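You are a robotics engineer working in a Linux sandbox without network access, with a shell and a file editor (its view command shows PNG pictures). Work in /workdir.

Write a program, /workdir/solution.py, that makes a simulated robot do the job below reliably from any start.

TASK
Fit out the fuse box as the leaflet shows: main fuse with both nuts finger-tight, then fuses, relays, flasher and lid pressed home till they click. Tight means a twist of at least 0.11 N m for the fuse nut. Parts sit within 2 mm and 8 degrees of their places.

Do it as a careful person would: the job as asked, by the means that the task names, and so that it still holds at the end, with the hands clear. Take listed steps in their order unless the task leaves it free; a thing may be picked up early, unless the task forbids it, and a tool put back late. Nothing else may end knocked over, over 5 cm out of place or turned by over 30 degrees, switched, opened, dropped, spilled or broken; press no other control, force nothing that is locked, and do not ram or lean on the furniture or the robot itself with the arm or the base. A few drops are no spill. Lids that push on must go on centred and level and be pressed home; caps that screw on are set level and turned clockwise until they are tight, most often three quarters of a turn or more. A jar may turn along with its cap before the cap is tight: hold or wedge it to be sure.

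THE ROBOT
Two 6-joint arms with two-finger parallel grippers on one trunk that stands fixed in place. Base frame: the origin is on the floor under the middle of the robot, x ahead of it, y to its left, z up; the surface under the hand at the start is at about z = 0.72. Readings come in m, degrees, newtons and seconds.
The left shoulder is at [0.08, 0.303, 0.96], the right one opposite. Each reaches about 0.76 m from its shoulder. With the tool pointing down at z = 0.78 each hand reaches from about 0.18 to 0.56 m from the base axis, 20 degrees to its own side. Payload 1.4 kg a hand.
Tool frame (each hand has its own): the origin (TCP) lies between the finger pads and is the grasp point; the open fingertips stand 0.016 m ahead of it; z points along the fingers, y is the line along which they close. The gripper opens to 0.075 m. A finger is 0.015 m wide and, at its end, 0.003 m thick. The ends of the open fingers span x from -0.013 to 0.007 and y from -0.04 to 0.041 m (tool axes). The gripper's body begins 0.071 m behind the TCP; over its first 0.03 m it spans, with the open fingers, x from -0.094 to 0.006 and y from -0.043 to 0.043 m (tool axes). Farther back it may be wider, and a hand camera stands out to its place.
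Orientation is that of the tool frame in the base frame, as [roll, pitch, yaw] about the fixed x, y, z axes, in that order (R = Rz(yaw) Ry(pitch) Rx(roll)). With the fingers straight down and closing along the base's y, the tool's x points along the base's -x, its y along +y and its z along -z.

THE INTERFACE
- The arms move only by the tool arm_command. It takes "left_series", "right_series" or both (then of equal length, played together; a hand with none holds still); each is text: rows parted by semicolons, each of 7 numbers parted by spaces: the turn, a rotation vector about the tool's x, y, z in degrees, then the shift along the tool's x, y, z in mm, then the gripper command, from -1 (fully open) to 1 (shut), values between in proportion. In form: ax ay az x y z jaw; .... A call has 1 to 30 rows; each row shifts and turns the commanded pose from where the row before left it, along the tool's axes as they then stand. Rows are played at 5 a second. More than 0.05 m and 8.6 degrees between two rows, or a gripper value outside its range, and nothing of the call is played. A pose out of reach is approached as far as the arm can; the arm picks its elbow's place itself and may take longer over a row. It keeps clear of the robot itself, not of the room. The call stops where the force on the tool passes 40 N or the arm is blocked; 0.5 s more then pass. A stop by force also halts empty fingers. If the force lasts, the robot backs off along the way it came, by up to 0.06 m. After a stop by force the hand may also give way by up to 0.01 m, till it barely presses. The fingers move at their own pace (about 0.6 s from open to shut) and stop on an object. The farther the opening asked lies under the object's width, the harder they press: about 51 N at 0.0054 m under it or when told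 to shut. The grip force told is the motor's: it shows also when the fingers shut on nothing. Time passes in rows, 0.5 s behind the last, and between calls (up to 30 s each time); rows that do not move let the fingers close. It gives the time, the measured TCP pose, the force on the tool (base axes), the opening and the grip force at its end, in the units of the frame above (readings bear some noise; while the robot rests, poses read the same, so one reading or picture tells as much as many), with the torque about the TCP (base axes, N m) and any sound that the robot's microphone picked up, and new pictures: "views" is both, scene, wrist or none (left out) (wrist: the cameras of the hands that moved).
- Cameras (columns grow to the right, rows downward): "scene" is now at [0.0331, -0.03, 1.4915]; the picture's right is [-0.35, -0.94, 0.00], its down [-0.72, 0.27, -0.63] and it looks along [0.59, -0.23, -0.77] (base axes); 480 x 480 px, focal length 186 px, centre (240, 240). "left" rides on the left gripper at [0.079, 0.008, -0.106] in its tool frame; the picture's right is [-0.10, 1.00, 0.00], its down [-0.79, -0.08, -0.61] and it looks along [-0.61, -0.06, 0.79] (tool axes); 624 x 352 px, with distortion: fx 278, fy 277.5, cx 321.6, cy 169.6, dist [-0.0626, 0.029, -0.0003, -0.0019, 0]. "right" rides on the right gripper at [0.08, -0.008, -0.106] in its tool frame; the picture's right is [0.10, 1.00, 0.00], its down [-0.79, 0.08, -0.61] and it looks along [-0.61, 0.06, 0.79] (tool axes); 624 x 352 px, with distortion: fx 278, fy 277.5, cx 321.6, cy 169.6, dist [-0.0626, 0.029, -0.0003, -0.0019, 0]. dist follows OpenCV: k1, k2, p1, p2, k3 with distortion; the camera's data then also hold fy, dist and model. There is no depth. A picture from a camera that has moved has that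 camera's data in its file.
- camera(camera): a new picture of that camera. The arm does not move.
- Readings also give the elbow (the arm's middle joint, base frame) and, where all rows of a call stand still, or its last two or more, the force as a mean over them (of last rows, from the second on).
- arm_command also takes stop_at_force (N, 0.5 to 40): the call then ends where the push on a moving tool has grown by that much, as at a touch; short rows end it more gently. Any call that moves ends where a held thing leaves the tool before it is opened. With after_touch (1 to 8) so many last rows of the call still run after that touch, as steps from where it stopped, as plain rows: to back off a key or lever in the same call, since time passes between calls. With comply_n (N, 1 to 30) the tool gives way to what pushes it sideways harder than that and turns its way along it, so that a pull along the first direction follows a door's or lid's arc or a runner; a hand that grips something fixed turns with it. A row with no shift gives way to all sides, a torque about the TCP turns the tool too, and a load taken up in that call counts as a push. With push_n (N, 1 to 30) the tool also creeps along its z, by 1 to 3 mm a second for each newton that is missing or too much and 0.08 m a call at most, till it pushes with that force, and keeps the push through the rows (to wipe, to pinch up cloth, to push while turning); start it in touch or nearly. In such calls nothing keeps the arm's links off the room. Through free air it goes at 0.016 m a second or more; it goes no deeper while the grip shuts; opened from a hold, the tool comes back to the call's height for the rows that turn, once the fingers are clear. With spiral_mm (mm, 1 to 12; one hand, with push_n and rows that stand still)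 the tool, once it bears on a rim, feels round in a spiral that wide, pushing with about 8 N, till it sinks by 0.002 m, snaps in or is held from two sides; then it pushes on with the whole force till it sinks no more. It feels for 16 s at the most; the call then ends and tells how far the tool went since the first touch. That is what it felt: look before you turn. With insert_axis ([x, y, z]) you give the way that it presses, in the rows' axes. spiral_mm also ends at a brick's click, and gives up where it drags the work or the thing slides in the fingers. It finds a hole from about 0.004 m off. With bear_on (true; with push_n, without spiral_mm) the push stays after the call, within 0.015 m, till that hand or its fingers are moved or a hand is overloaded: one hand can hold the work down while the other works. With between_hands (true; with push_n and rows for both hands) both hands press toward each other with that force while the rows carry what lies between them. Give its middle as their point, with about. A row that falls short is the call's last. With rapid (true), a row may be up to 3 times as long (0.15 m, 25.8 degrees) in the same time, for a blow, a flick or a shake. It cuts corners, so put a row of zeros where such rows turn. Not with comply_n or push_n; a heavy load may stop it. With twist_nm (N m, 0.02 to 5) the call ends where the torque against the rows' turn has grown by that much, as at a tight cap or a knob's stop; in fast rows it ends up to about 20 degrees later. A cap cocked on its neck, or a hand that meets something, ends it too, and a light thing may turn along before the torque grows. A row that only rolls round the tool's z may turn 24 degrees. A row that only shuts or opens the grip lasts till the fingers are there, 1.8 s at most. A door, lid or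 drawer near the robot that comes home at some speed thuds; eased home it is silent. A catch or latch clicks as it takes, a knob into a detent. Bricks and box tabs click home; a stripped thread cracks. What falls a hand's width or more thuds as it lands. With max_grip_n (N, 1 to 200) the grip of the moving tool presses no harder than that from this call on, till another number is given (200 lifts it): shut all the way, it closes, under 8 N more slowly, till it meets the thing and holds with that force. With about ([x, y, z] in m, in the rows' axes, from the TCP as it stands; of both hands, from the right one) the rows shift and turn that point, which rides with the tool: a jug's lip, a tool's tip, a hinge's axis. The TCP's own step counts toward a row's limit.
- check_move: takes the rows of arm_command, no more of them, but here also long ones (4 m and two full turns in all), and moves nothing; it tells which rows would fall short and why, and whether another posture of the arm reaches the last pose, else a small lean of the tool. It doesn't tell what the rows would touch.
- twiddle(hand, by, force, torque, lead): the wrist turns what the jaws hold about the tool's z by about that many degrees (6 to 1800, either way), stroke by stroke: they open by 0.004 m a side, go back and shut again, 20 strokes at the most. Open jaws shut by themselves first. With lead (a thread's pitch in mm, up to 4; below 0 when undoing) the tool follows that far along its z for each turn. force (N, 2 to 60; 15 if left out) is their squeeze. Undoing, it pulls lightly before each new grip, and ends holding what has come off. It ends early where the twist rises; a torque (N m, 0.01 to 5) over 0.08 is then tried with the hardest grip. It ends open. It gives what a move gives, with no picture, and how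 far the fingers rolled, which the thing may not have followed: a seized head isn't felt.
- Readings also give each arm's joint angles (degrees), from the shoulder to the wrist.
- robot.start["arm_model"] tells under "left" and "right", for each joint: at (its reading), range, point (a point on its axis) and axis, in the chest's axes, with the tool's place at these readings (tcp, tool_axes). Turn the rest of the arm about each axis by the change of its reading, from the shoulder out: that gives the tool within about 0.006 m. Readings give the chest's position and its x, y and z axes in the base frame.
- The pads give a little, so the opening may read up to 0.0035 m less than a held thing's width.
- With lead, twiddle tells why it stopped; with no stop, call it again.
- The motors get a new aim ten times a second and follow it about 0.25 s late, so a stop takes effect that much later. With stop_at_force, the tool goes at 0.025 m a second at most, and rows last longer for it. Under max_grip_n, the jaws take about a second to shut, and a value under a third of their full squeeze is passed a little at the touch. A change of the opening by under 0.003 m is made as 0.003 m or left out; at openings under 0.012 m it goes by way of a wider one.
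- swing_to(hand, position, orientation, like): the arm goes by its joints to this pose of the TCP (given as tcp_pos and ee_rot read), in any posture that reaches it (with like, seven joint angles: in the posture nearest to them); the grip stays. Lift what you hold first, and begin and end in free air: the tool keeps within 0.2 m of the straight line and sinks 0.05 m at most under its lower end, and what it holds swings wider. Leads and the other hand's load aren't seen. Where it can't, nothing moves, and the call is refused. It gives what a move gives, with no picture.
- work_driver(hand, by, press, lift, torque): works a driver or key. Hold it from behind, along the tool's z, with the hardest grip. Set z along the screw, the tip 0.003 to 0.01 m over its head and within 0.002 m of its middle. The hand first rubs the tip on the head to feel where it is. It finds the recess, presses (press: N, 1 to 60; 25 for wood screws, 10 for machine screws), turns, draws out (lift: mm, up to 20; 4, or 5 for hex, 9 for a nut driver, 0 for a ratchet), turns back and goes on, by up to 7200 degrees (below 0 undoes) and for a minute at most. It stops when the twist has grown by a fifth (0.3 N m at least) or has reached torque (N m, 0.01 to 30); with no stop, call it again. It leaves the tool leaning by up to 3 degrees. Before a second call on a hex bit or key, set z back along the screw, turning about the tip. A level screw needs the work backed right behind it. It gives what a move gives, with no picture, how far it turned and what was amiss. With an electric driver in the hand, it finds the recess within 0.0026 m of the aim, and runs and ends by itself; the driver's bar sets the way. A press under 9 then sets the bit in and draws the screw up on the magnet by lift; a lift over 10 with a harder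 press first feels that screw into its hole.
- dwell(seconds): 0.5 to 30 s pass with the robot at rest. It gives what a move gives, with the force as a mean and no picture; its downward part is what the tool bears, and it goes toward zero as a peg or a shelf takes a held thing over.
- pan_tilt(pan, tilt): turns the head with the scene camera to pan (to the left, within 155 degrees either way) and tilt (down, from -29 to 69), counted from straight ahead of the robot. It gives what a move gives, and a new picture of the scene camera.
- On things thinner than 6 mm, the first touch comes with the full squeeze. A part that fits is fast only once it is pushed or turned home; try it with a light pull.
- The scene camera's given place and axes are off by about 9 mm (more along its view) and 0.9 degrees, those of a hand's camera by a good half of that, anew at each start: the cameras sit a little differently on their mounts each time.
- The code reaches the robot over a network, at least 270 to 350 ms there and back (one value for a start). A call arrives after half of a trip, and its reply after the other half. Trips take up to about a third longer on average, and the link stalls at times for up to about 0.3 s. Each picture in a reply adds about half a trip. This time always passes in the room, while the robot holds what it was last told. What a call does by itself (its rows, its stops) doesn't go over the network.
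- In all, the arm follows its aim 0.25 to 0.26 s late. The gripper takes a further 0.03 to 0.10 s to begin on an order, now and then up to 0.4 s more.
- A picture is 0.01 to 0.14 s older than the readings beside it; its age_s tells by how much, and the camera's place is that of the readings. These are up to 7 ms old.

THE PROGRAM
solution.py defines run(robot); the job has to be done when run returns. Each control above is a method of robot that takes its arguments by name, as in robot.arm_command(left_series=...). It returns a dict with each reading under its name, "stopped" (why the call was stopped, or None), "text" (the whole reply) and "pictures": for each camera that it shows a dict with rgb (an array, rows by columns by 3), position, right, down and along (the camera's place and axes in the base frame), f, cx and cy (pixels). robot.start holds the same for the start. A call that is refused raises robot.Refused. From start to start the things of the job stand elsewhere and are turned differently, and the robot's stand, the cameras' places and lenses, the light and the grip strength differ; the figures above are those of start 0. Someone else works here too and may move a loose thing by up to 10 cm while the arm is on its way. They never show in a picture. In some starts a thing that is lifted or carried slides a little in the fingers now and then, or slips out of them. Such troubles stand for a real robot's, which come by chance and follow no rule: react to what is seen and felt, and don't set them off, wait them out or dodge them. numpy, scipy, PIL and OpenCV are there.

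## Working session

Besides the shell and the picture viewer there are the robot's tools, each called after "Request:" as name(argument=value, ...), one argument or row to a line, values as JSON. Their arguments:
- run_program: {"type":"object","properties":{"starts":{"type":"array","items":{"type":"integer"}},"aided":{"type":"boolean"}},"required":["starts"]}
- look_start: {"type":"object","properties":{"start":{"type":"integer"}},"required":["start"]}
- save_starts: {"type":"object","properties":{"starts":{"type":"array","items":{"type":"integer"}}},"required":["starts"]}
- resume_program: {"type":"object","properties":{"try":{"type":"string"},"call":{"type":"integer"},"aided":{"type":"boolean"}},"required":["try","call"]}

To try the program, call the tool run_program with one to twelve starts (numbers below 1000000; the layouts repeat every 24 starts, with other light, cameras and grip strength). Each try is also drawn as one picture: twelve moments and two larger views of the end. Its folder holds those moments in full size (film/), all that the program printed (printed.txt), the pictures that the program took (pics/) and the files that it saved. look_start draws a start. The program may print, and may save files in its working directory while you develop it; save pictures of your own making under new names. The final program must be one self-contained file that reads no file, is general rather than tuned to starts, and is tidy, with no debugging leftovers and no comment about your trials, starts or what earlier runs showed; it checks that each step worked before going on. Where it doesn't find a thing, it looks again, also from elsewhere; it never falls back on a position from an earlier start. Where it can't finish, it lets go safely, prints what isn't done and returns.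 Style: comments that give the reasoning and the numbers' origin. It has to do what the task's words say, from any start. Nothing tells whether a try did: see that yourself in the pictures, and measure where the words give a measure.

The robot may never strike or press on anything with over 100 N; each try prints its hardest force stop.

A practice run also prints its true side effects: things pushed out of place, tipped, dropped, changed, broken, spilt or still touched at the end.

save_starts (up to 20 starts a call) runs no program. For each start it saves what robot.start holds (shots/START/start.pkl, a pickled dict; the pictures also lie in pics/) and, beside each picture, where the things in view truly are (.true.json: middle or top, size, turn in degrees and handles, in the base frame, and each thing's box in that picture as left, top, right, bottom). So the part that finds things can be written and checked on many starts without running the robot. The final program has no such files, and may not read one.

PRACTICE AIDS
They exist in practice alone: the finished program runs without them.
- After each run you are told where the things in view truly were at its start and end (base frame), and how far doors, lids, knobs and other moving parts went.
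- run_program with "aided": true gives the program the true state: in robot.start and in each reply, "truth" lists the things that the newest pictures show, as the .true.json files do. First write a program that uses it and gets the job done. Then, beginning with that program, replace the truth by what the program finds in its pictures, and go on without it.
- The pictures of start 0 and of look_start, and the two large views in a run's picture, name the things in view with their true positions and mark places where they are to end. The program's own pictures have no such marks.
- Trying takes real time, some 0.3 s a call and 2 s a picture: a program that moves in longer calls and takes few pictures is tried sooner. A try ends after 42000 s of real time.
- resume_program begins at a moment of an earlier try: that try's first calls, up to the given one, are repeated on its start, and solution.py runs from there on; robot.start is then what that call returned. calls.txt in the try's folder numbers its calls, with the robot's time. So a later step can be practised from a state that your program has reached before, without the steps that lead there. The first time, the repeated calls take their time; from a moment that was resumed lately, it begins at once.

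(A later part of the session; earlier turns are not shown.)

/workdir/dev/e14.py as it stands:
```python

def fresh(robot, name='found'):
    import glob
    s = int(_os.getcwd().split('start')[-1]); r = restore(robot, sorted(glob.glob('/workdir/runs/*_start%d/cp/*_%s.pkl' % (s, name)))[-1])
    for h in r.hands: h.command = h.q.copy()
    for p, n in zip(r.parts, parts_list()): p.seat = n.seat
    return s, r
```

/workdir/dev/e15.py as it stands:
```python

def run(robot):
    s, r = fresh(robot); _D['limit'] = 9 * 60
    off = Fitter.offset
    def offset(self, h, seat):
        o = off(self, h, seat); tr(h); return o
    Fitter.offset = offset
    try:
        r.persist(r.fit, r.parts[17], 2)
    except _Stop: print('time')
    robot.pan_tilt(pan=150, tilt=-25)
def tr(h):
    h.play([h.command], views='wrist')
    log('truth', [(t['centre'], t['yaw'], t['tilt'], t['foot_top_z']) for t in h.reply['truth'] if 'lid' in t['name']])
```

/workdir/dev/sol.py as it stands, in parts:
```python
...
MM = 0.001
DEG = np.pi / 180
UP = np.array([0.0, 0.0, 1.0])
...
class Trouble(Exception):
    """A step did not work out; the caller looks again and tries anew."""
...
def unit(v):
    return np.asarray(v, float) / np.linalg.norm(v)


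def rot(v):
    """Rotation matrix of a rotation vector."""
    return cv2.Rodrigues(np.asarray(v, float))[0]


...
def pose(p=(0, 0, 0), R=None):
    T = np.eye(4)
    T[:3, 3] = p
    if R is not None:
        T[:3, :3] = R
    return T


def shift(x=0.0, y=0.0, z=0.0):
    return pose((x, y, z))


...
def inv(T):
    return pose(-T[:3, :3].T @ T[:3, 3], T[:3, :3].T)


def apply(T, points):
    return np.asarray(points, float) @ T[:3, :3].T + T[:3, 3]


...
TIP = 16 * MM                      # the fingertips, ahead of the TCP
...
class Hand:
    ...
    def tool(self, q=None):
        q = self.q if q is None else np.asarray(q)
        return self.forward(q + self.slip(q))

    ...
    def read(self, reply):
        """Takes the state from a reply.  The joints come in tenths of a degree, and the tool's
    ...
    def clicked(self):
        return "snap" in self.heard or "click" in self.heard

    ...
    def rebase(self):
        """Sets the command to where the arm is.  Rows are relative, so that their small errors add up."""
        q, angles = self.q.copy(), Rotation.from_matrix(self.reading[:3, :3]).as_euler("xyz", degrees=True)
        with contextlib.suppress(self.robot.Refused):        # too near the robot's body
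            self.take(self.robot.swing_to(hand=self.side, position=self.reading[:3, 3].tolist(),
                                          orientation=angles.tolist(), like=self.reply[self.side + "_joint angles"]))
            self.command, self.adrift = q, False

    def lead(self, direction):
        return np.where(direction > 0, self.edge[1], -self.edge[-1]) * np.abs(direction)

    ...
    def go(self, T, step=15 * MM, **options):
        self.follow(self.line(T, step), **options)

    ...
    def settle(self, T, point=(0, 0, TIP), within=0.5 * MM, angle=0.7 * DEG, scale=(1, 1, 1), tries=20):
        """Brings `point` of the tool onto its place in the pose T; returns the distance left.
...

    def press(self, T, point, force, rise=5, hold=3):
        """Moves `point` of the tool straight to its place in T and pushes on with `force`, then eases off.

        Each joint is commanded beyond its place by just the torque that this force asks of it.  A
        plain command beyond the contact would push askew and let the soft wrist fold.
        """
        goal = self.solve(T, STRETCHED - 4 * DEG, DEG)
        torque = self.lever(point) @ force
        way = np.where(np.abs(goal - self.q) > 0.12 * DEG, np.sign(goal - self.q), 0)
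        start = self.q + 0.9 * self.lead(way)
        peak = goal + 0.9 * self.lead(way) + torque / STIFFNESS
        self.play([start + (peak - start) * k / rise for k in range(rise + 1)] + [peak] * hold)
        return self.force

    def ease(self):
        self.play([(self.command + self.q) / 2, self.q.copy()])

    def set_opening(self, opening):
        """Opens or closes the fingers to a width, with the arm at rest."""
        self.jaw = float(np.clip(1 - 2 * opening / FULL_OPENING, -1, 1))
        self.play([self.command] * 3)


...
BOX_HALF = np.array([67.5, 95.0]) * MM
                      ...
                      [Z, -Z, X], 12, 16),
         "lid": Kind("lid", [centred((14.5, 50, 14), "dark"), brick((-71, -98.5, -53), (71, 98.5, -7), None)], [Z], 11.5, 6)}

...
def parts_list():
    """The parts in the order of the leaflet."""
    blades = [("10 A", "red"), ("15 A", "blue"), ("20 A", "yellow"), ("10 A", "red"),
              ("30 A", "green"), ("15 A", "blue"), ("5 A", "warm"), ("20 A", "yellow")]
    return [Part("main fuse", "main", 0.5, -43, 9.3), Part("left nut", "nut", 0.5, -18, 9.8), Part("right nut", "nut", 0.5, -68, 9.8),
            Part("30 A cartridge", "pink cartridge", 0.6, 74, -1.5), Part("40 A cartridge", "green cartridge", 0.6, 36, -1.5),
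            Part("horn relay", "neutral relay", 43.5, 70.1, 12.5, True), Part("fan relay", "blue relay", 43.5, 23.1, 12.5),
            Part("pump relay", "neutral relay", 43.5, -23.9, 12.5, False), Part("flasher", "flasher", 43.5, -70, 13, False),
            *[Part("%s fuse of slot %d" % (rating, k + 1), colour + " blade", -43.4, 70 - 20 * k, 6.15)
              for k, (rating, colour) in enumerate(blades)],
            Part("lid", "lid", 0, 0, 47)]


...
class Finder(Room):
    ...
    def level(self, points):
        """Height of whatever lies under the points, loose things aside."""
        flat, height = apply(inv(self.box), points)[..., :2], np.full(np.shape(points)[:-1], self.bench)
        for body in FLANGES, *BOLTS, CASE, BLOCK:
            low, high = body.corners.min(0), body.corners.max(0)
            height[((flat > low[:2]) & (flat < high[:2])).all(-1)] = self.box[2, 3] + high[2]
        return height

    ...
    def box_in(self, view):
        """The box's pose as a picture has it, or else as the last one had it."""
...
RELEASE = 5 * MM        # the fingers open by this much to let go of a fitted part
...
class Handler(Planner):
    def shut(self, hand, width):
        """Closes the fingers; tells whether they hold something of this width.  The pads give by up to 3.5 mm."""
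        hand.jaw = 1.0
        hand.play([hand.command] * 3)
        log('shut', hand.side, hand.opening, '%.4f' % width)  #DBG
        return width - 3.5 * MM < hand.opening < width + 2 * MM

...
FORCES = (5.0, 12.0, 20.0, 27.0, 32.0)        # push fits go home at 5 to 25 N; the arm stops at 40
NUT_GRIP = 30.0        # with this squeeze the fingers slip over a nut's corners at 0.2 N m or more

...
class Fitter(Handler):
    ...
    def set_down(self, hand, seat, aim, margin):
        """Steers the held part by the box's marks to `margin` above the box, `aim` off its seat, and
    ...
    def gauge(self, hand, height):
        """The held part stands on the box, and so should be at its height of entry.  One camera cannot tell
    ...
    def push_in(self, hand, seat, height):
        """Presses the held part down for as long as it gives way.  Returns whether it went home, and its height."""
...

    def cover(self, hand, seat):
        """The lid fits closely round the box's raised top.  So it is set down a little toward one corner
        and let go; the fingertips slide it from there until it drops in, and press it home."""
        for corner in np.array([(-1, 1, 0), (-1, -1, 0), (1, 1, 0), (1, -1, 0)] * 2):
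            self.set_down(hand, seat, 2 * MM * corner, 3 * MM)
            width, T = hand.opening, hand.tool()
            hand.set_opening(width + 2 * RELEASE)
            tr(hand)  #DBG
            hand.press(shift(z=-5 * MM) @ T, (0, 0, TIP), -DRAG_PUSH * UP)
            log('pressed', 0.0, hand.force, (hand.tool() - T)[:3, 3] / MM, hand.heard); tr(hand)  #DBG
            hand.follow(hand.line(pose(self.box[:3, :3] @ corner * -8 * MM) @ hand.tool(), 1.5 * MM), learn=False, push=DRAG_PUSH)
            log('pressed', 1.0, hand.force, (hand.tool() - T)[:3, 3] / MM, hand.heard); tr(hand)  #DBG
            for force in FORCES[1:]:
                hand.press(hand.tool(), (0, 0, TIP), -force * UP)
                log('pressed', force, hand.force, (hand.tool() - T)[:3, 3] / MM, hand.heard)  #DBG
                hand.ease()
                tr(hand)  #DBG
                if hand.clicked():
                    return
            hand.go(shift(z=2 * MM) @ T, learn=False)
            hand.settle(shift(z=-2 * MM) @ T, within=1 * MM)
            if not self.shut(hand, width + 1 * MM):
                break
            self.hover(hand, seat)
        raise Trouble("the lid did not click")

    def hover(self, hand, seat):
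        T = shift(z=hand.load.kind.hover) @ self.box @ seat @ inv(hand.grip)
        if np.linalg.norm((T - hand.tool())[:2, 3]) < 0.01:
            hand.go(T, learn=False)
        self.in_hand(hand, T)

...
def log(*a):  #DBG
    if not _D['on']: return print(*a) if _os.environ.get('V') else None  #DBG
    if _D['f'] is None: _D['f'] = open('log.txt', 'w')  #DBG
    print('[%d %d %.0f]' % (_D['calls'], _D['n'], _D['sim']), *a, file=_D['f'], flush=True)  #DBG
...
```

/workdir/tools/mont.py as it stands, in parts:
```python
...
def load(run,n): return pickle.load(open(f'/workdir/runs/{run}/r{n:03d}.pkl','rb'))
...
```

Request:
run_program(
  starts=[10,11,12,19],
  aided=true,
)

```text
start 10: the program ran to its end; ended at 270 s after 146 calls; force stops 0; side effects: none; picture: runs/039_start10/film.png
truly, at the start (base frame, m): main fuse middle [0.422, 0.164, 0.726], turned 2.0 degrees; ten amp fuse middle [0.281, -0.294, 0.722], turned -150.0 degrees; fifteen amp fuse middle [0.376, 0.018, 0.722], turned -173.0 degrees; twenty amp fuse middle [0.379, -0.297, 0.722], turned 146.0 degrees; ten amp fuse middle [0.646, -0.134, 0.722], turned -70.0 degrees; thirty amp fuse middle [0.494, -0.154, 0.722], turned 67.0 degrees; fifteen amp fuse middle [0.526, -0.134, 0.73], turned 159.0 degrees; five amp fuse middle [0.403, -0.111, 0.722], turned 71.0 degrees; twenty amp fuse middle [0.292, -0.023, 0.722], turned -80.0 degrees; horn relay middle [0.695, -0.232, 0.734], turned -118.0 degrees; fan relay middle [0.57, -0.453, 0.734], turned -119.0 degrees; pump relay middle [0.353, -0.169, 0.734], turned 3.0 degrees; flasher unit middle [0.322, -0.213, 0.734], turned 148.0 degrees; cartridge fuse middle [0.611, -0.026, 0.726], turned 17.0 degrees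; fuse nut middle [0.585, 0.208, 0.725], turned 173.0 degrees; fuse nut middle [0.608, 0.024, 0.725], turned 49.0 degrees
truly, at the end (base frame, m): main fuse middle [0.422, 0.164, 0.726], turned 2.0 degrees; ten amp fuse middle [0.281, -0.294, 0.722], turned -150.0 degrees; fifteen amp fuse middle [0.376, 0.018, 0.722], turned -173.0 degrees; twenty amp fuse middle [0.379, -0.297, 0.722], turned 146.0 degrees; ten amp fuse middle [0.646, -0.134, 0.722], turned -70.0 degrees; thirty amp fuse middle [0.494, -0.154, 0.722], turned 67.0 degrees; fifteen amp fuse middle [0.526, -0.134, 0.73], turned 159.0 degrees; twenty amp fuse middle [0.292, -0.023, 0.722], turned -80.0 degrees; horn relay middle [0.695, -0.232, 0.734], turned -118.0 degrees; fan relay middle [0.57, -0.453, 0.734], turned -119.0 degrees; pump relay middle [0.353, -0.169, 0.734], turned 3.0 degrees; flasher unit middle [0.322, -0.213, 0.734], turned 148.0 degrees; cartridge fuse middle [0.253, -0.359, 0.726], turned 123.0 degrees; cartridge fuse middle [0.611, -0.026, 0.726], turned 17.0 degrees; fuse nut middle [0.585, 0.208, 0.725], turned 173.0 degrees; fuse nut middle [0.608, 0.024, 0.725], turned 49.0 degrees

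start 11: the program ran to its end; ended at 246 s after 137 calls; force stops 0; side effects: none; picture: runs/039_start11/film.png
truly, at the start (base frame, m): main fuse middle [0.376, 0.184, 0.726], turned -157.0 degrees; ten amp fuse middle [0.458, 0.093, 0.722], turned 142.0 degrees; fifteen amp fuse middle [0.439, 0.027, 0.722], turned 178.0 degrees; ten amp fuse middle [0.427, 0.125, 0.722], turned 43.0 degrees; thirty amp fuse middle [0.718, 0.154, 0.722], turned -165.0 degrees; fifteen amp fuse middle [0.654, -0.008, 0.722], turned 143.0 degrees; five amp fuse middle [0.333, 0.04, 0.722], turned 114.0 degrees; twenty amp fuse middle [0.41, 0.038, 0.722], turned -163.0 degrees; horn relay middle [0.565, -0.04, 0.737], turned -83.0 degrees; fan relay middle [0.53, 0.22, 0.737], turned 97.0 degrees; pump relay middle [0.633, -0.349, 0.734], turned -17.0 degrees; flasher unit middle [0.358, -0.16, 0.734], turned 94.0 degrees; cartridge fuse middle [0.5, -0.332, 0.726], turned 111.0 degrees; cartridge fuse middle [0.437, -0.024, 0.726], turned -107.0 degrees; fuse nut middle [0.548, 0.31, 0.725], turned 115.0 degrees; fuse nut middle [0.393, 0.059, 0.725], turned -14.0 degrees
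truly, at the end (base frame, m): main fuse middle [0.376, 0.184, 0.726], turned -157.0 degrees; ten amp fuse middle [0.458, 0.093, 0.722], turned 142.0 degrees; fifteen amp fuse middle [0.439, 0.027, 0.722], turned 178.0 degrees; twenty amp fuse middle [0.761, -0.171, 0.722], turned 153.0 degrees; ten amp fuse middle [0.427, 0.125, 0.722], turned 43.0 degrees; thirty amp fuse middle [0.718, 0.154, 0.722], turned -165.0 degrees; fifteen amp fuse middle [0.654, -0.008, 0.722], turned 143.0 degrees; five amp fuse middle [0.333, 0.04, 0.722], turned 114.0 degrees; twenty amp fuse middle [0.41, 0.038, 0.722], turned -163.0 degrees; horn relay middle [0.565, -0.04, 0.737], turned -83.0 degrees; fan relay middle [0.53, 0.22, 0.737], turned 97.0 degrees; pump relay middle [0.633, -0.349, 0.734], turned -17.0 degrees; flasher unit middle [0.358, -0.16, 0.734], turned 94.0 degrees; cartridge fuse middle [0.5, -0.332, 0.726], turned 111.0 degrees; fuse nut middle [0.548, 0.31, 0.725], turned 115.0 degrees; fuse nut middle [0.393, 0.059, 0.725], turned -14.0 degrees

start 12: the program ran to its end; ended at 332 s after 172 calls; force stops 0; side effects: none; picture: runs/039_start12/film.png
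truly, at the start (base frame, m): main fuse middle [0.539, 0.206, 0.726], turned 22.0 degrees; ten amp fuse middle [0.317, -0.158, 0.722], turned 65.0 degrees; fifteen amp fuse middle [0.675, -0.315, 0.722], turned -158.0 degrees; twenty amp fuse middle [0.48, 0.077, 0.722], turned 140.0 degrees; ten amp fuse middle [0.479, 0.032, 0.722], turned 174.0 degrees; thirty amp fuse middle [0.404, 0.074, 0.722], turned -160.0 degrees; five amp fuse middle [0.344, -0.219, 0.722], turned 79.0 degrees; twenty amp fuse middle [0.392, -0.404, 0.722], turned 65.0 degrees; horn relay middle [0.42, -0.037, 0.734], turned 60.0 degrees; fan relay middle [0.763, -0.31, 0.734], turned -35.0 degrees; pump relay middle [0.736, 0.055, 0.734], turned 80.0 degrees; flasher unit middle [0.34, -0.289, 0.734], turned -89.0 degrees; cartridge fuse middle [0.398, -0.288, 0.726], turned 83.0 degrees; cartridge fuse middle [0.752, -0.226, 0.726], turned -178.0 degrees; fuse nut middle [0.459, -0.073, 0.725], turned -160.0 degrees; fuse nut middle [0.578, 0.315, 0.725], turned -161.0 degrees
truly, at the end (base frame, m): main fuse middle [0.539, 0.206, 0.726], turned 22.0 degrees; ten amp fuse middle [0.317, -0.158, 0.722], turned 65.0 degrees; fifteen amp fuse middle [0.675, -0.315, 0.722], turned -158.0 degrees; twenty amp fuse middle [0.48, 0.077, 0.722], turned 140.0 degrees; ten amp fuse middle [0.479, 0.032, 0.722], turned 174.0 degrees; thirty amp fuse middle [0.404, 0.074, 0.722], turned -160.0 degrees; fifteen amp fuse middle [0.69, -0.41, 0.722], turned -9.0 degrees; five amp fuse middle [0.344, -0.219, 0.722], turned 79.0 degrees; twenty amp fuse middle [0.392, -0.404, 0.722], turned 65.0 degrees; horn relay middle [0.42, -0.037, 0.734], turned 60.0 degrees; fan relay middle [0.763,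 -0.31, 0.734], turned -35.0 degrees; flasher unit middle [0.34, -0.289, 0.734], turned -89.0 degrees; cartridge fuse middle [0.398, -0.288, 0.726], turned 83.0 degrees; cartridge fuse middle [0.752, -0.226, 0.726], turned -178.0 degrees; fuse nut middle [0.459, -0.073, 0.725], turned -160.0 degrees; fuse nut middle [0.578, 0.315, 0.725], turned -161.0 degrees

start 19: the program ran to its end; ended at 478 s after 288 calls; force stops 0; side effects: fb lid is still touched; picture: runs/039_start19/film.png
truly, at the start (base frame, m): main fuse middle [0.439, 0.184, 0.726], turned -123.0 degrees; ten amp fuse middle [0.355, -0.168, 0.722], turned 13.0 degrees; fifteen amp fuse middle [0.645, -0.278, 0.722], turned -122.0 degrees; twenty amp fuse middle [0.47, -0.179, 0.73], turned -10.0 degrees; ten amp fuse middle [0.375, -0.099, 0.722], turned -147.0 degrees; thirty amp fuse middle [0.408, -0.182, 0.722], turned 172.0 degrees; fifteen amp fuse middle [0.427, -0.134, 0.722], turned -130.0 degrees; five amp fuse middle [0.3, -0.295, 0.722], turned 164.0 degrees; twenty amp fuse middle [0.643, -0.188, 0.722], turned 89.0 degrees; horn relay middle [0.652, -0.402, 0.734], turned 152.0 degrees; fan relay middle [0.4, -0.015, 0.734], turned 173.0 degrees; pump relay middle [0.374, -0.383, 0.734], turned 45.0 degrees; flasher unit middle [0.272, -0.126, 0.734], turned 119.0 degrees; cartridge fuse middle [0.506, -0.476, 0.726], turned 95.0 degrees; cartridge fuse middle [0.656, -0.137, 0.726], turned 35.0 degrees; fuse nut middle [0.678, -0.001, 0.725], turned -171.0 degrees
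truly, at the end (base frame, m): fifteen amp fuse middle [0.645, -0.278, 0.722], turned -122.0 degrees; twenty amp fuse middle [0.47, -0.179, 0.73], turned -10.0 degrees; twenty amp fuse middle [0.643, -0.188, 0.722], turned 89.0 degrees; horn relay middle [0.652, -0.402, 0.734], turned 152.0 degrees; fuse box lid middle [0.533, -0.078, 0.777], turned 79.0 degrees; fuse block middle [0.492, -0.327, 0.728], turned -100.0 degrees; fuse box leaflet middle [0.814, -0.034, 0.853], turned -98.0 degrees
time
```

```bash
cd /workdir && cat > tools/lid.py <<'E'
import re,sys
for run in sys.argv[1:]:
    L=open('/workdir/runs/%s/log.txt'%run).read().split('PICK lid')[-1].splitlines(); print('==',run,L[0][:60]); o=''
    for l in L:
        l=re.sub(r' +',' ',l.split('] ',1)[-1]).replace('[ ','[').replace(' ]',']'); n=[float(x) for x in re.findall(r'-?\d+\.?\d*(?:e[-+]\d+)?',l)]
        if l.startswith('held'): o+='\nheld %.1f:'%n[1]
        if l.startswith('at'): o+=' (%.1f %.1f %.1f|%.1f %.1f %.1f)'%(*n[:6],)
        if l.startswith('pressed') and (n[0] in (0,1,12,32) or 'heard' in l): o+=' %.0fN:%.0f,%.0f,%.1f'%(n[3],*n[4:7])+('*' if 'heard' in l else ''); show=True
        elif l.startswith('pressed'): show=False
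        elif l.startswith('at'): show=True
        if l.startswith('truth') and n and show: o+=' <%.0f %.0f %.0f %d %d>'%(n[0]*1e3,n[1]*1e3,n[2]*1e3,n[3],n[4])
        if l.startswith('TROUBLE'): o+=l
    print(o[1:])
E
python3 tools/lid.py 039_start{10,11,12,19}
```

```text
== 039_start10  left [0. 0. 1.] [1. 0. 0.] 30 0 0.0115 0.0305
ROUBLE the lid is not where it was 
== 039_start11  left [0. 0. 1.] [0. 1. 0.] 20 0 0.0115 0.0660
held -0.9: (-2.4 2.6 5.5|0.1 0.4 0.0) 3N:3,-1,-6.0 3N:4,-3,-4.2 7N:7,-4,-7.0 27N:2,-2,-19.2
held -1.4: (-2.4 -1.1 5.2|0.7 0.4 -0.0) 7N:2,0,-4.9 2N:4,3,-3.2 9N:2,2,-6.0 29N:-4,3,-17.1
held 2.0: (1.4 1.6 6.1|0.1 0.3 -0.0) 5N:-1,1,-11.5 1N:-3,-3,-9.6 8N:-4,-1,-13.0 23N:-8,0,-19.9*
== 039_start12  right [0. 0. 1.] [0. 1. 0.] 48 0 0.0115 0.0660
ROUBLE the lid is not where it was 
== 039_start19  right [0. 0. 1.] [0. 1. 0.] 20 0 0.0115 0.0660
held -0.1: (-0.9 3.2 7.0|0.1 -0.1 0.3) <530 -72 778 80 0> <532 -72 777 80 3> 5N:-2,-1,-7.1 <531 -72 777 80 1> 4N:-1,-2,-5.6 <531 -72 777 80 0> 8N:-3,-0,-8.2 <531 -72 777 80 0> 27N:-10,-1,-19.0 <531 -72 777 80 0>
held -1.9: (-2.0 -1.1 8.1|0.3 0.2 -0.2) <529 -77 779 79 1> <531 -78 777 80 3> 3N:-3,-1,-6.8 <530 -77 777 80 0> 3N:-3,1,-4.6 <530 -77 777 80 0> 9N:-4,0,-7.1 <530 -77 777 80 0> 27N:-9,-4,-18.4 <530 -77 777 80 0>
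held -1.3: (2.3 1.7 8.2|-0.3 -0.4 0.3) <537 -74 778 80 0> <539 -74 777 80 3> 4N:-2,1,-5.6 <538 -74 777 80 1> -0N:-6,-2,-4.1 <537 -75 777 80 0> 8N:-7,-2,-6.6 <537 -75 777 80 0> 27N:-13,-4,-18.1 <537 -75 777 80 0>
held -2.3: (3.1 -1.5 8.3|1.0 -0.0 -0.1) <537 -79 777 79 1> <538 -80 777 79 3> 6N:0,1,-4.3 <538 -80 777 79 2> 0N:-6,8,-2.8 <537 -79 777 79 0> 8N:-7,6,-5.3 <537 -79 777 79 0> 26N:-13,5,-16.3 <537 -79 777 79 0>
held -1.5: (-0.8 1.8 8.1|-0.5 -0.0 0.1) <534 -74 778 79 0> <536 -73 777 79 3> 5N:0,0,-3.1 <536 -74 777 79 1> 2N:1,-2,-1.8 <535 -74 777 79 0> 9N:-1,-1,-4.4 <535 -74 777 79 0> 26N:-7,-3,-15.5 <535 -74 777 79 0>
held -3.1: (-1.5 -1.6 9.1|-0.1 -0.0 -0.2) <533 -78 777 79 0> <533 -78 777 79 0> 7N:-0,0,-2.4 <533 -78 777 79 0> 6N:1,1,0.2
```

```bash
cd /workdir && grep -E "locate|held|TROUBLE|PICK|LAY|cand|FOUND| at " runs/039_start1[029]/log.txt | sed -E 's/ +/ /g; s/\[ /[/g; s/runs.039_start//; s/.log.txt//' | cut -c1-110 | head -42; cat tools/vv
```

```text
10:[0 0 0] PICK lid left [0. 0. 1.] [0. -1. 0.] 30 0 0.0115 0.0660
10:[5 1 12] locate lid 0.97 [-1.07 0.41 -0.18] [0.07 0.07 0.12]
10:[11 2 21] locate lid 0.98 [-0.46 0.8 -0.14] [-0.06 -0.07 -0.49]
10:[29 4 51] held left 3.01 [-0.01 -0.67 -0.38]
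10:[47 19 82] at [-3.51 2.62 6.02] [0.82 0.69 0.03] [1.1 -1.12 0.06] 
10:[79 21 139] held left 2.65 [-0.32 0.34 0.11]
10:[91 30 161] at [-2.53 -1.37 9.05] [0.36 0.05 -0.26] [-0.72 0.76 -1.75] 
10:[121 30 213] TROUBLE the lid did not click 
10:[135 33 243] cand dark lid 0.53 [-6.04 90.11 52.93] True
10:[135 33 243] cand dark lid 0.53 [-6.04 90.11 52.93] True
10:[135 33 243] FOUND lid 0.53 [0.5 0.07 0.8 ] [0. 0. 1.]
10:[135 33 243] PICK lid left [0. 0. 1.] [1. 0. 0.] 30 0 0.0115 0.0305
10:[140 34 257] locate lid 0.00 [-4.09 -0.87 -0.62] [-0.83 -1.32 -8.72]
10:[140 34 257] TROUBLE the lid is not where it was 
12:[0 0 0] PICK lid left [-0. -0. 1.] [-1. 0. 0.] 50 0 0.0115 0.0305
12:[5 1 12] locate lid 0.52 [-2.18 -0.38 -0.51] [-1.99 -1.1 -4.63]
12:[12 2 24] locate lid hidden
12:[23 2 42] LAY lid [0.46 0.34 0.77] [-0. -0. 1.]
12:[31 2 62] PICK lid left [0. 0. 1.] [0. 1. 0.] 48 0 0.0115 0.0660
12:[35 3 71] locate lid 0.87 [-2.33 3.06 -1.21] [0.27 0.2 -1.06]
12:[39 4 78] locate lid 0.86 [-1.66 0.77 -0.98] [-0.78 -0.91 3.36]
12:[54 6 106] held left 3.35 [-0.41 -0.65 -0.52]
12:[66 15 127] at [-3.02 1.97 4.61] [0.11 0.73 -0.13] [1.54 -1.5 -0.66] 
12:[102 17 192] held left 2.19 [3.09 0.6 1.06]
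12:[117 29 218] at [1.91 -2.12 8.07] [0.27 -0.07 -0.69] [-0.12 -0.1 0.35] 
12:[147 29 273] TROUBLE the lid did not click 
12:[161 32 303] cand dark lid 0.47 [-299.22 -72.16 25.24] True
12:[161 32 303] cand dark lid 0.17 [-295.7 -79.47 25.05] False
12:[161 32 303] cand dark lid 0.47 [-299.22 -72.16 25.24] True
12:[161 32 303] cand dark lid 0.17 [-295.7 -79.47 25.05] False
12:[161 32 303] FOUND lid 0.47 [0.29 -0.03 0.77] [0. -0. 1.]
12:[161 32 303] PICK lid right [0. 0. 1.] [0. 1. 0.] 48 0 0.0115 0.0660
12:[165 33 313] locate lid 0.18 [7.76 4.48 -0.81] [-1.49 -0.04 -15.92]
12:[165 33 313] TROUBLE the lid is not where it was 
19:[0 0 0] PICK lid left [-0. -0. 1.] [0. 1. 0.] 0 0 0.0115 0.0660
19:[5 1 11] locate lid 0.76 [-0.85 -1.03 -0.08] [-0.07 0.68 -1.56]
19:[13 2 23] locate lid 0.78 [-0.44 1.09 0.03] [-2.26 0.89 3.8 ]
19:[24 2 40] LAY lid [0.34 0.1 0.77] [-0. -0. 1.]
19:[32 2 57] PICK lid right [0. 0. 1.] [0. 1. 0.] 20 0 0.0115 0.0660
19:[37 3 71] locate lid 0.83 [-0.45 0.45 0. ] [-0.22 0.15 -1.37]
19:[42 4 78] locate lid 0.83 [-0.74 0.87 0.02] [-0.4 -0.02 0.32]
19:[58 6 102] held right 3.46 [-0.05 0.68 -0.29]
#!/usr/bin/env python3
# vv RUN cols n1 n2 ... -> pics/a.png (whole views)
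import sys,glob,pickle,cv2,numpy as np;sys.path.insert(0,'/workdir/tools');from mont import mont
ims=[]
for a in sys.argv[3:]:
    r,n=a.split(':') if ':' in a else (sys.argv[1],a)
    run=sorted(glob.glob('/workdir/runs/'+r+('' if 'start' in r else '_*')))[-1]
    d=pickle.load(open('%s/v/%04d.pkl'%(run,int(n)),'rb'));im=np.ascontiguousarray(cv2.imdecode(d['rgb'],-1)[:,:,::-1]);im=cv2.resize(im,(624,352));cv2.putText(im,n+d['side'][0],(4,16),0,.5,(0,255,255));ims.append(im)
mont(ims,int(sys.argv[2]))
```

```bash
cd /workdir && grep -E " at " runs/039_start19/log.txt | head -1 | cut -c1-30; tools/vv 039_start19 2 4 6 039_start10:19 039_start12:15 039_start11:2 036_start18:193
```

```text
[69 14 120] at [-0.88  3.18  6
```

View /workdir/pics/a.png

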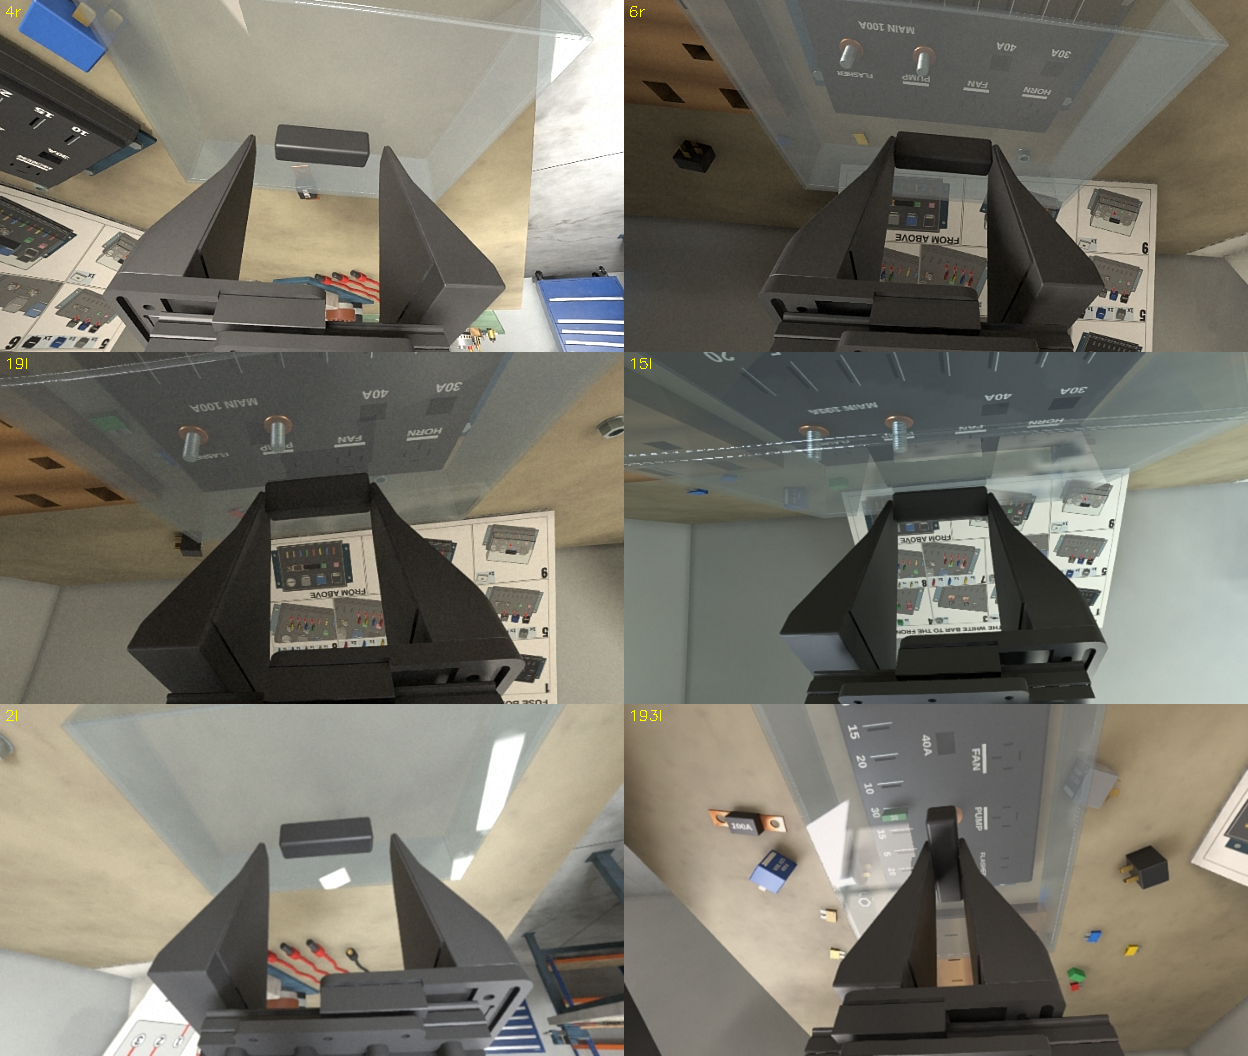

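```bash
cd /workdir && sed -i '/pan_tilt/d' dev/e15.py && tools/ed dev/e14.py dev/e15.py <<'E'
cut('s9','    def cover(','    def hover(','''    def hook(self, hand, seat, corner):
        """Lowers one corner of the tilted lid beside the box's raised top, draws it against that, and lays
        the lid level.  Returns its height."""
        pivot, inward = np.r_[BOX_HALF, 0] * corner, unit(self.box[:3, :3] @ -corner)
        tilted = pose(pivot, rot(unit(np.cross(UP, corner)) * LID_TILT)) @ pose(-pivot) @ seat @ inv(hand.grip)
        above, rim = pose((4 * corner + 9 * UP) * MM) @ tilted, apply(inv(tilted), pivot)
        hand.go(shift(z=0.012) @ hand.tool(), learn=False)
        hand.go(hand.box @ above)
        hand.rebase()
        hand.settle(lambda view: self.box_in(view) @ above, rim, 1 * MM, scale=(1, 1, 0.5))
        hand.press(shift(z=-9 * MM) @ hand.tool(), rim, -1.0 * UP)
        self.offset(hand, seat)  #DBG
        hand.press(hand.box @ tilted, rim, 4.0 * inward - 1.0 * UP, onward=True)
        self.offset(hand, seat)  #DBG
        hand.press(hand.box @ seat @ inv(hand.grip), apply(hand.grip, hand.load.kind.foot), 5.0 * inward - 5.0 * UP, onward=True)
        self.offset(hand, seat)  #DBG
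        hand.ease()
        return self.offset(hand, seat)[2]

    def cover(self, hand, seat):
        """The lid fits round the box's top more closely than the arm can aim, so the top has to guide it."""
        self.gauge(hand, self.set_down(hand, seat, 3 * MM * Y, 4.5 * MM)[2])
        for corner in np.array([(-1, 1, 0), (1, -1, 0), (-1, -1, 0), (1, 1, 0)] * 2):
            home, height = self.push_in(hand, seat, self.hook(hand, seat, corner))
            if home or height < 0.5 * hand.load.kind.entry:
                width, T = hand.opening, hand.tool()
                hand.set_opening(width + 2 * RELEASE)
                for force in FORCES:        # the grip may have held it askew: the fingertips press beside the handle
                    if not hand.clicked():
                        hand.press(shift(z=-4 * MM) @ T, (0, 0, TIP), -force * UP)
                        log('pressed', force, hand.force, (hand.tool() - T)[:3, 3] / MM, hand.heard)  #DBG
                        hand.ease()
                if hand.clicked():
                    return
                hand.go(shift(z=2 * MM) @ T, learn=False)
                hand.settle(T, within=1 * MM)
                if not self.shut(hand, width + 1 * MM):
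                    break
        raise Trouble("the lid did not click")

''')
sub('s9','''NUT_GRIP = 30.0 ''','''LID_TILT = 4 * DEG     # one corner can be right down while the others are still clear of the box
NUT_GRIP = 30.0 ''')
sub('s2','''    def press(self, T, point, force, rise=5, hold=3):
        """Moves `point` of the tool straight to its place in T and pushes on with `force`, then eases off.
''','''    def press(self, T, point, force, onward=False):
        """Moves `point` of the tool straight to its place in T and pushes on with `force`; `onward` from the last push.
''','''        start = self.q + 0.9 * self.lead(way)
        peak =''','''        start = self.command if onward else self.q + 0.9 * self.lead(way)
        peak =''','''[start + (peak - start) * k / rise for k in range(rise + 1)] + [peak] * hold''','''[*np.linspace(start, peak, 6)] + [peak] * 3''')
sub('s3k','(-71, -98.5, -53)','(-71, -98.5, -52)','[Z], 11.5, 6)','[Z], 11.5, 5.5)','0, 0, 47)','0, 0, 46.5)')
E
sed -i "s/if l.startswith('pressed') and (n\[0\] in (0,1,12,32) or 'heard' in l): .*/if l.startswith('pressed'): o+=' %.0fN'%n[3]+('F' if len(n)>6 else ''); show=True/; s/if l.startswith('at'): o+=' (%.1f %.1f %.1f|%.1f %.1f %.1f)'%(\*n\[:6\],)/if l.startswith('settled'): o+='\\\\n'\n        &+('*' if 'heard' in l else '')/" tools/lid.py
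```

```text
(no output)
```

Request:
run_program(
  starts=[10,12,19],
  aided=true,
)

```text
start 10: the program ran to its end; ended at 130 s after 74 calls; force stops 0; side effects: none; picture: runs/040_start10/film.png
truly, at the start (base frame, m): main fuse middle [0.422, 0.164, 0.726], turned 2.0 degrees; ten amp fuse middle [0.281, -0.294, 0.722], turned -150.0 degrees; fifteen amp fuse middle [0.376, 0.018, 0.722], turned -173.0 degrees; twenty amp fuse middle [0.379, -0.297, 0.722], turned 146.0 degrees; ten amp fuse middle [0.646, -0.134, 0.722], turned -70.0 degrees; thirty amp fuse middle [0.494, -0.154, 0.722], turned 67.0 degrees; fifteen amp fuse middle [0.526, -0.134, 0.73], turned 159.0 degrees; five amp fuse middle [0.403, -0.111, 0.722], turned 71.0 degrees; twenty amp fuse middle [0.292, -0.023, 0.722], turned -80.0 degrees; horn relay middle [0.695, -0.232, 0.734], turned -118.0 degrees; fan relay middle [0.57, -0.453, 0.734], turned -119.0 degrees; pump relay middle [0.353, -0.169, 0.734], turned 3.0 degrees; flasher unit middle [0.322, -0.213, 0.734], turned 148.0 degrees; cartridge fuse middle [0.611, -0.026, 0.726], turned 17.0 degrees; fuse nut middle [0.585, 0.208, 0.725], turned 173.0 degrees; fuse nut middle [0.608, 0.024, 0.725], turned 49.0 degrees
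truly, at the end (base frame, m): main fuse middle [0.422, 0.164, 0.726], turned 2.0 degrees; ten amp fuse middle [0.281, -0.294, 0.722], turned -150.0 degrees; fifteen amp fuse middle [0.376, 0.018, 0.722], turned -173.0 degrees; twenty amp fuse middle [0.379, -0.297, 0.722], turned 146.0 degrees; ten amp fuse middle [0.646, -0.134, 0.722], turned -70.0 degrees; thirty amp fuse middle [0.494, -0.154, 0.722], turned 67.0 degrees; fifteen amp fuse middle [0.526, -0.134, 0.73], turned 159.0 degrees; twenty amp fuse middle [0.292, -0.023, 0.722], turned -80.0 degrees; horn relay middle [0.695, -0.232, 0.734], turned -118.0 degrees; fan relay middle [0.57, -0.453, 0.734], turned -119.0 degrees; pump relay middle [0.353, -0.169, 0.734], turned 3.0 degrees; flasher unit middle [0.322, -0.213, 0.734], turned 148.0 degrees; cartridge fuse middle [0.253, -0.359, 0.726], turned 123.0 degrees; cartridge fuse middle [0.611, -0.026, 0.726], turned 17.0 degrees; fuse nut middle [0.585, 0.208, 0.725], turned 173.0 degrees; fuse nut middle [0.608, 0.024, 0.725], turned 49.0 degrees

start 12: the program ran to its end; ended at 590 s after 289 calls; force stops 0; side effects: fb lid is still touched; picture: runs/040_start12/film.png
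truly, at the start (base frame, m): main fuse middle [0.539, 0.206, 0.726], turned 22.0 degrees; ten amp fuse middle [0.317, -0.158, 0.722], turned 65.0 degrees; fifteen amp fuse middle [0.675, -0.315, 0.722], turned -158.0 degrees; twenty amp fuse middle [0.48, 0.077, 0.722], turned 140.0 degrees; ten amp fuse middle [0.479, 0.032, 0.722], turned 174.0 degrees; thirty amp fuse middle [0.404, 0.074, 0.722], turned -160.0 degrees; five amp fuse middle [0.344, -0.219, 0.722], turned 79.0 degrees; twenty amp fuse middle [0.392, -0.404, 0.722], turned 65.0 degrees; horn relay middle [0.42, -0.037, 0.734], turned 60.0 degrees; fan relay middle [0.763, -0.31, 0.734], turned -35.0 degrees; pump relay middle [0.736, 0.055, 0.734], turned 80.0 degrees; flasher unit middle [0.34, -0.289, 0.734], turned -89.0 degrees; cartridge fuse middle [0.398, -0.288, 0.726], turned 83.0 degrees; cartridge fuse middle [0.752, -0.226, 0.726], turned -178.0 degrees; fuse nut middle [0.459, -0.073, 0.725], turned -160.0 degrees; fuse nut middle [0.578, 0.315, 0.725], turned -161.0 degrees
truly, at the end (base frame, m): main fuse middle [0.539, 0.206, 0.726], turned 22.0 degrees; ten amp fuse middle [0.317, -0.158, 0.722], turned 65.0 degrees; fifteen amp fuse middle [0.675, -0.315, 0.722], turned -158.0 degrees; twenty amp fuse middle [0.48, 0.077, 0.722], turned 140.0 degrees; thirty amp fuse middle [0.404, 0.074, 0.722], turned -160.0 degrees; fifteen amp fuse middle [0.69, -0.41, 0.722], turned -9.0 degrees; five amp fuse middle [0.344, -0.219, 0.722], turned 79.0 degrees; twenty amp fuse middle [0.392, -0.404, 0.722], turned 65.0 degrees; horn relay middle [0.42, -0.037, 0.734], turned 60.0 degrees; fan relay middle [0.763, -0.31, 0.734], turned -35.0 degrees; pump relay middle [0.736, 0.055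, 0.734], turned 80.0 degrees; flasher unit middle [0.34, -0.289, 0.734], turned -89.0 degrees; cartridge fuse middle [0.398, -0.288, 0.726], turned 83.0 degrees; cartridge fuse middle [0.752, -0.226, 0.726], turned -178.0 degrees; fuse nut middle [0.578, 0.315, 0.725], turned -161.0 degrees; fuse box lid middle [0.601, -0.03, 0.782], turned -108.0 degrees
time

start 19: the program ran to its end; ended at 191 s after 114 calls; force stops 0; side effects: none; picture: runs/040_start19/film.png
truly, at the start (base frame, m): main fuse middle [0.439, 0.184, 0.726], turned -123.0 degrees; ten amp fuse middle [0.355, -0.168, 0.722], turned 13.0 degrees; fifteen amp fuse middle [0.645, -0.278, 0.722], turned -122.0 degrees; twenty amp fuse middle [0.47, -0.179, 0.73], turned -10.0 degrees; ten amp fuse middle [0.375, -0.099, 0.722], turned -147.0 degrees; thirty amp fuse middle [0.408, -0.182, 0.722], turned 172.0 degrees; fifteen amp fuse middle [0.427, -0.134, 0.722], turned -130.0 degrees; five amp fuse middle [0.3, -0.295, 0.722], turned 164.0 degrees; twenty amp fuse middle [0.643, -0.188, 0.722], turned 89.0 degrees; horn relay middle [0.652, -0.402, 0.734], turned 152.0 degrees; fan relay middle [0.4, -0.015, 0.734], turned 173.0 degrees; pump relay middle [0.374, -0.383, 0.734], turned 45.0 degrees; flasher unit middle [0.272, -0.126, 0.734], turned 119.0 degrees; cartridge fuse middle [0.506, -0.476, 0.726], turned 95.0 degrees; cartridge fuse middle [0.656, -0.137, 0.726], turned 35.0 degrees; fuse nut middle [0.678, -0.001, 0.725], turned -171.0 degrees
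truly, at the end (base frame, m): main fuse middle [0.439, 0.184, 0.726], turned -123.0 degrees; fifteen amp fuse middle [0.645, -0.278, 0.722], turned -122.0 degrees; five amp fuse middle [0.3, -0.295, 0.722], turned 164.0 degrees; twenty amp fuse middle [0.643, -0.188, 0.722], turned 89.0 degrees; horn relay middle [0.652, -0.402, 0.734], turned 152.0 degrees; fan relay middle [0.4, -0.015, 0.734], turned 173.0 degrees; flasher unit middle [0.272, -0.126, 0.734], turned 119.0 degrees; cartridge fuse middle [0.656, -0.137, 0.726], turned 35.0 degrees; fuse nut middle [0.678, -0.001, 0.725], turned -171.0 degrees; fuse nut middle [0.662, -0.08, 0.725], turned -40.0 degrees; fuse box lid middle [0.528, -0.075, 0.772], turned 80.0 degrees; fuse block middle [0.492, -0.327, 0.728], turned -100.0 degrees; fuse box leaflet middle [0.814, -0.034, 0.853], turned -98.0 degrees
```

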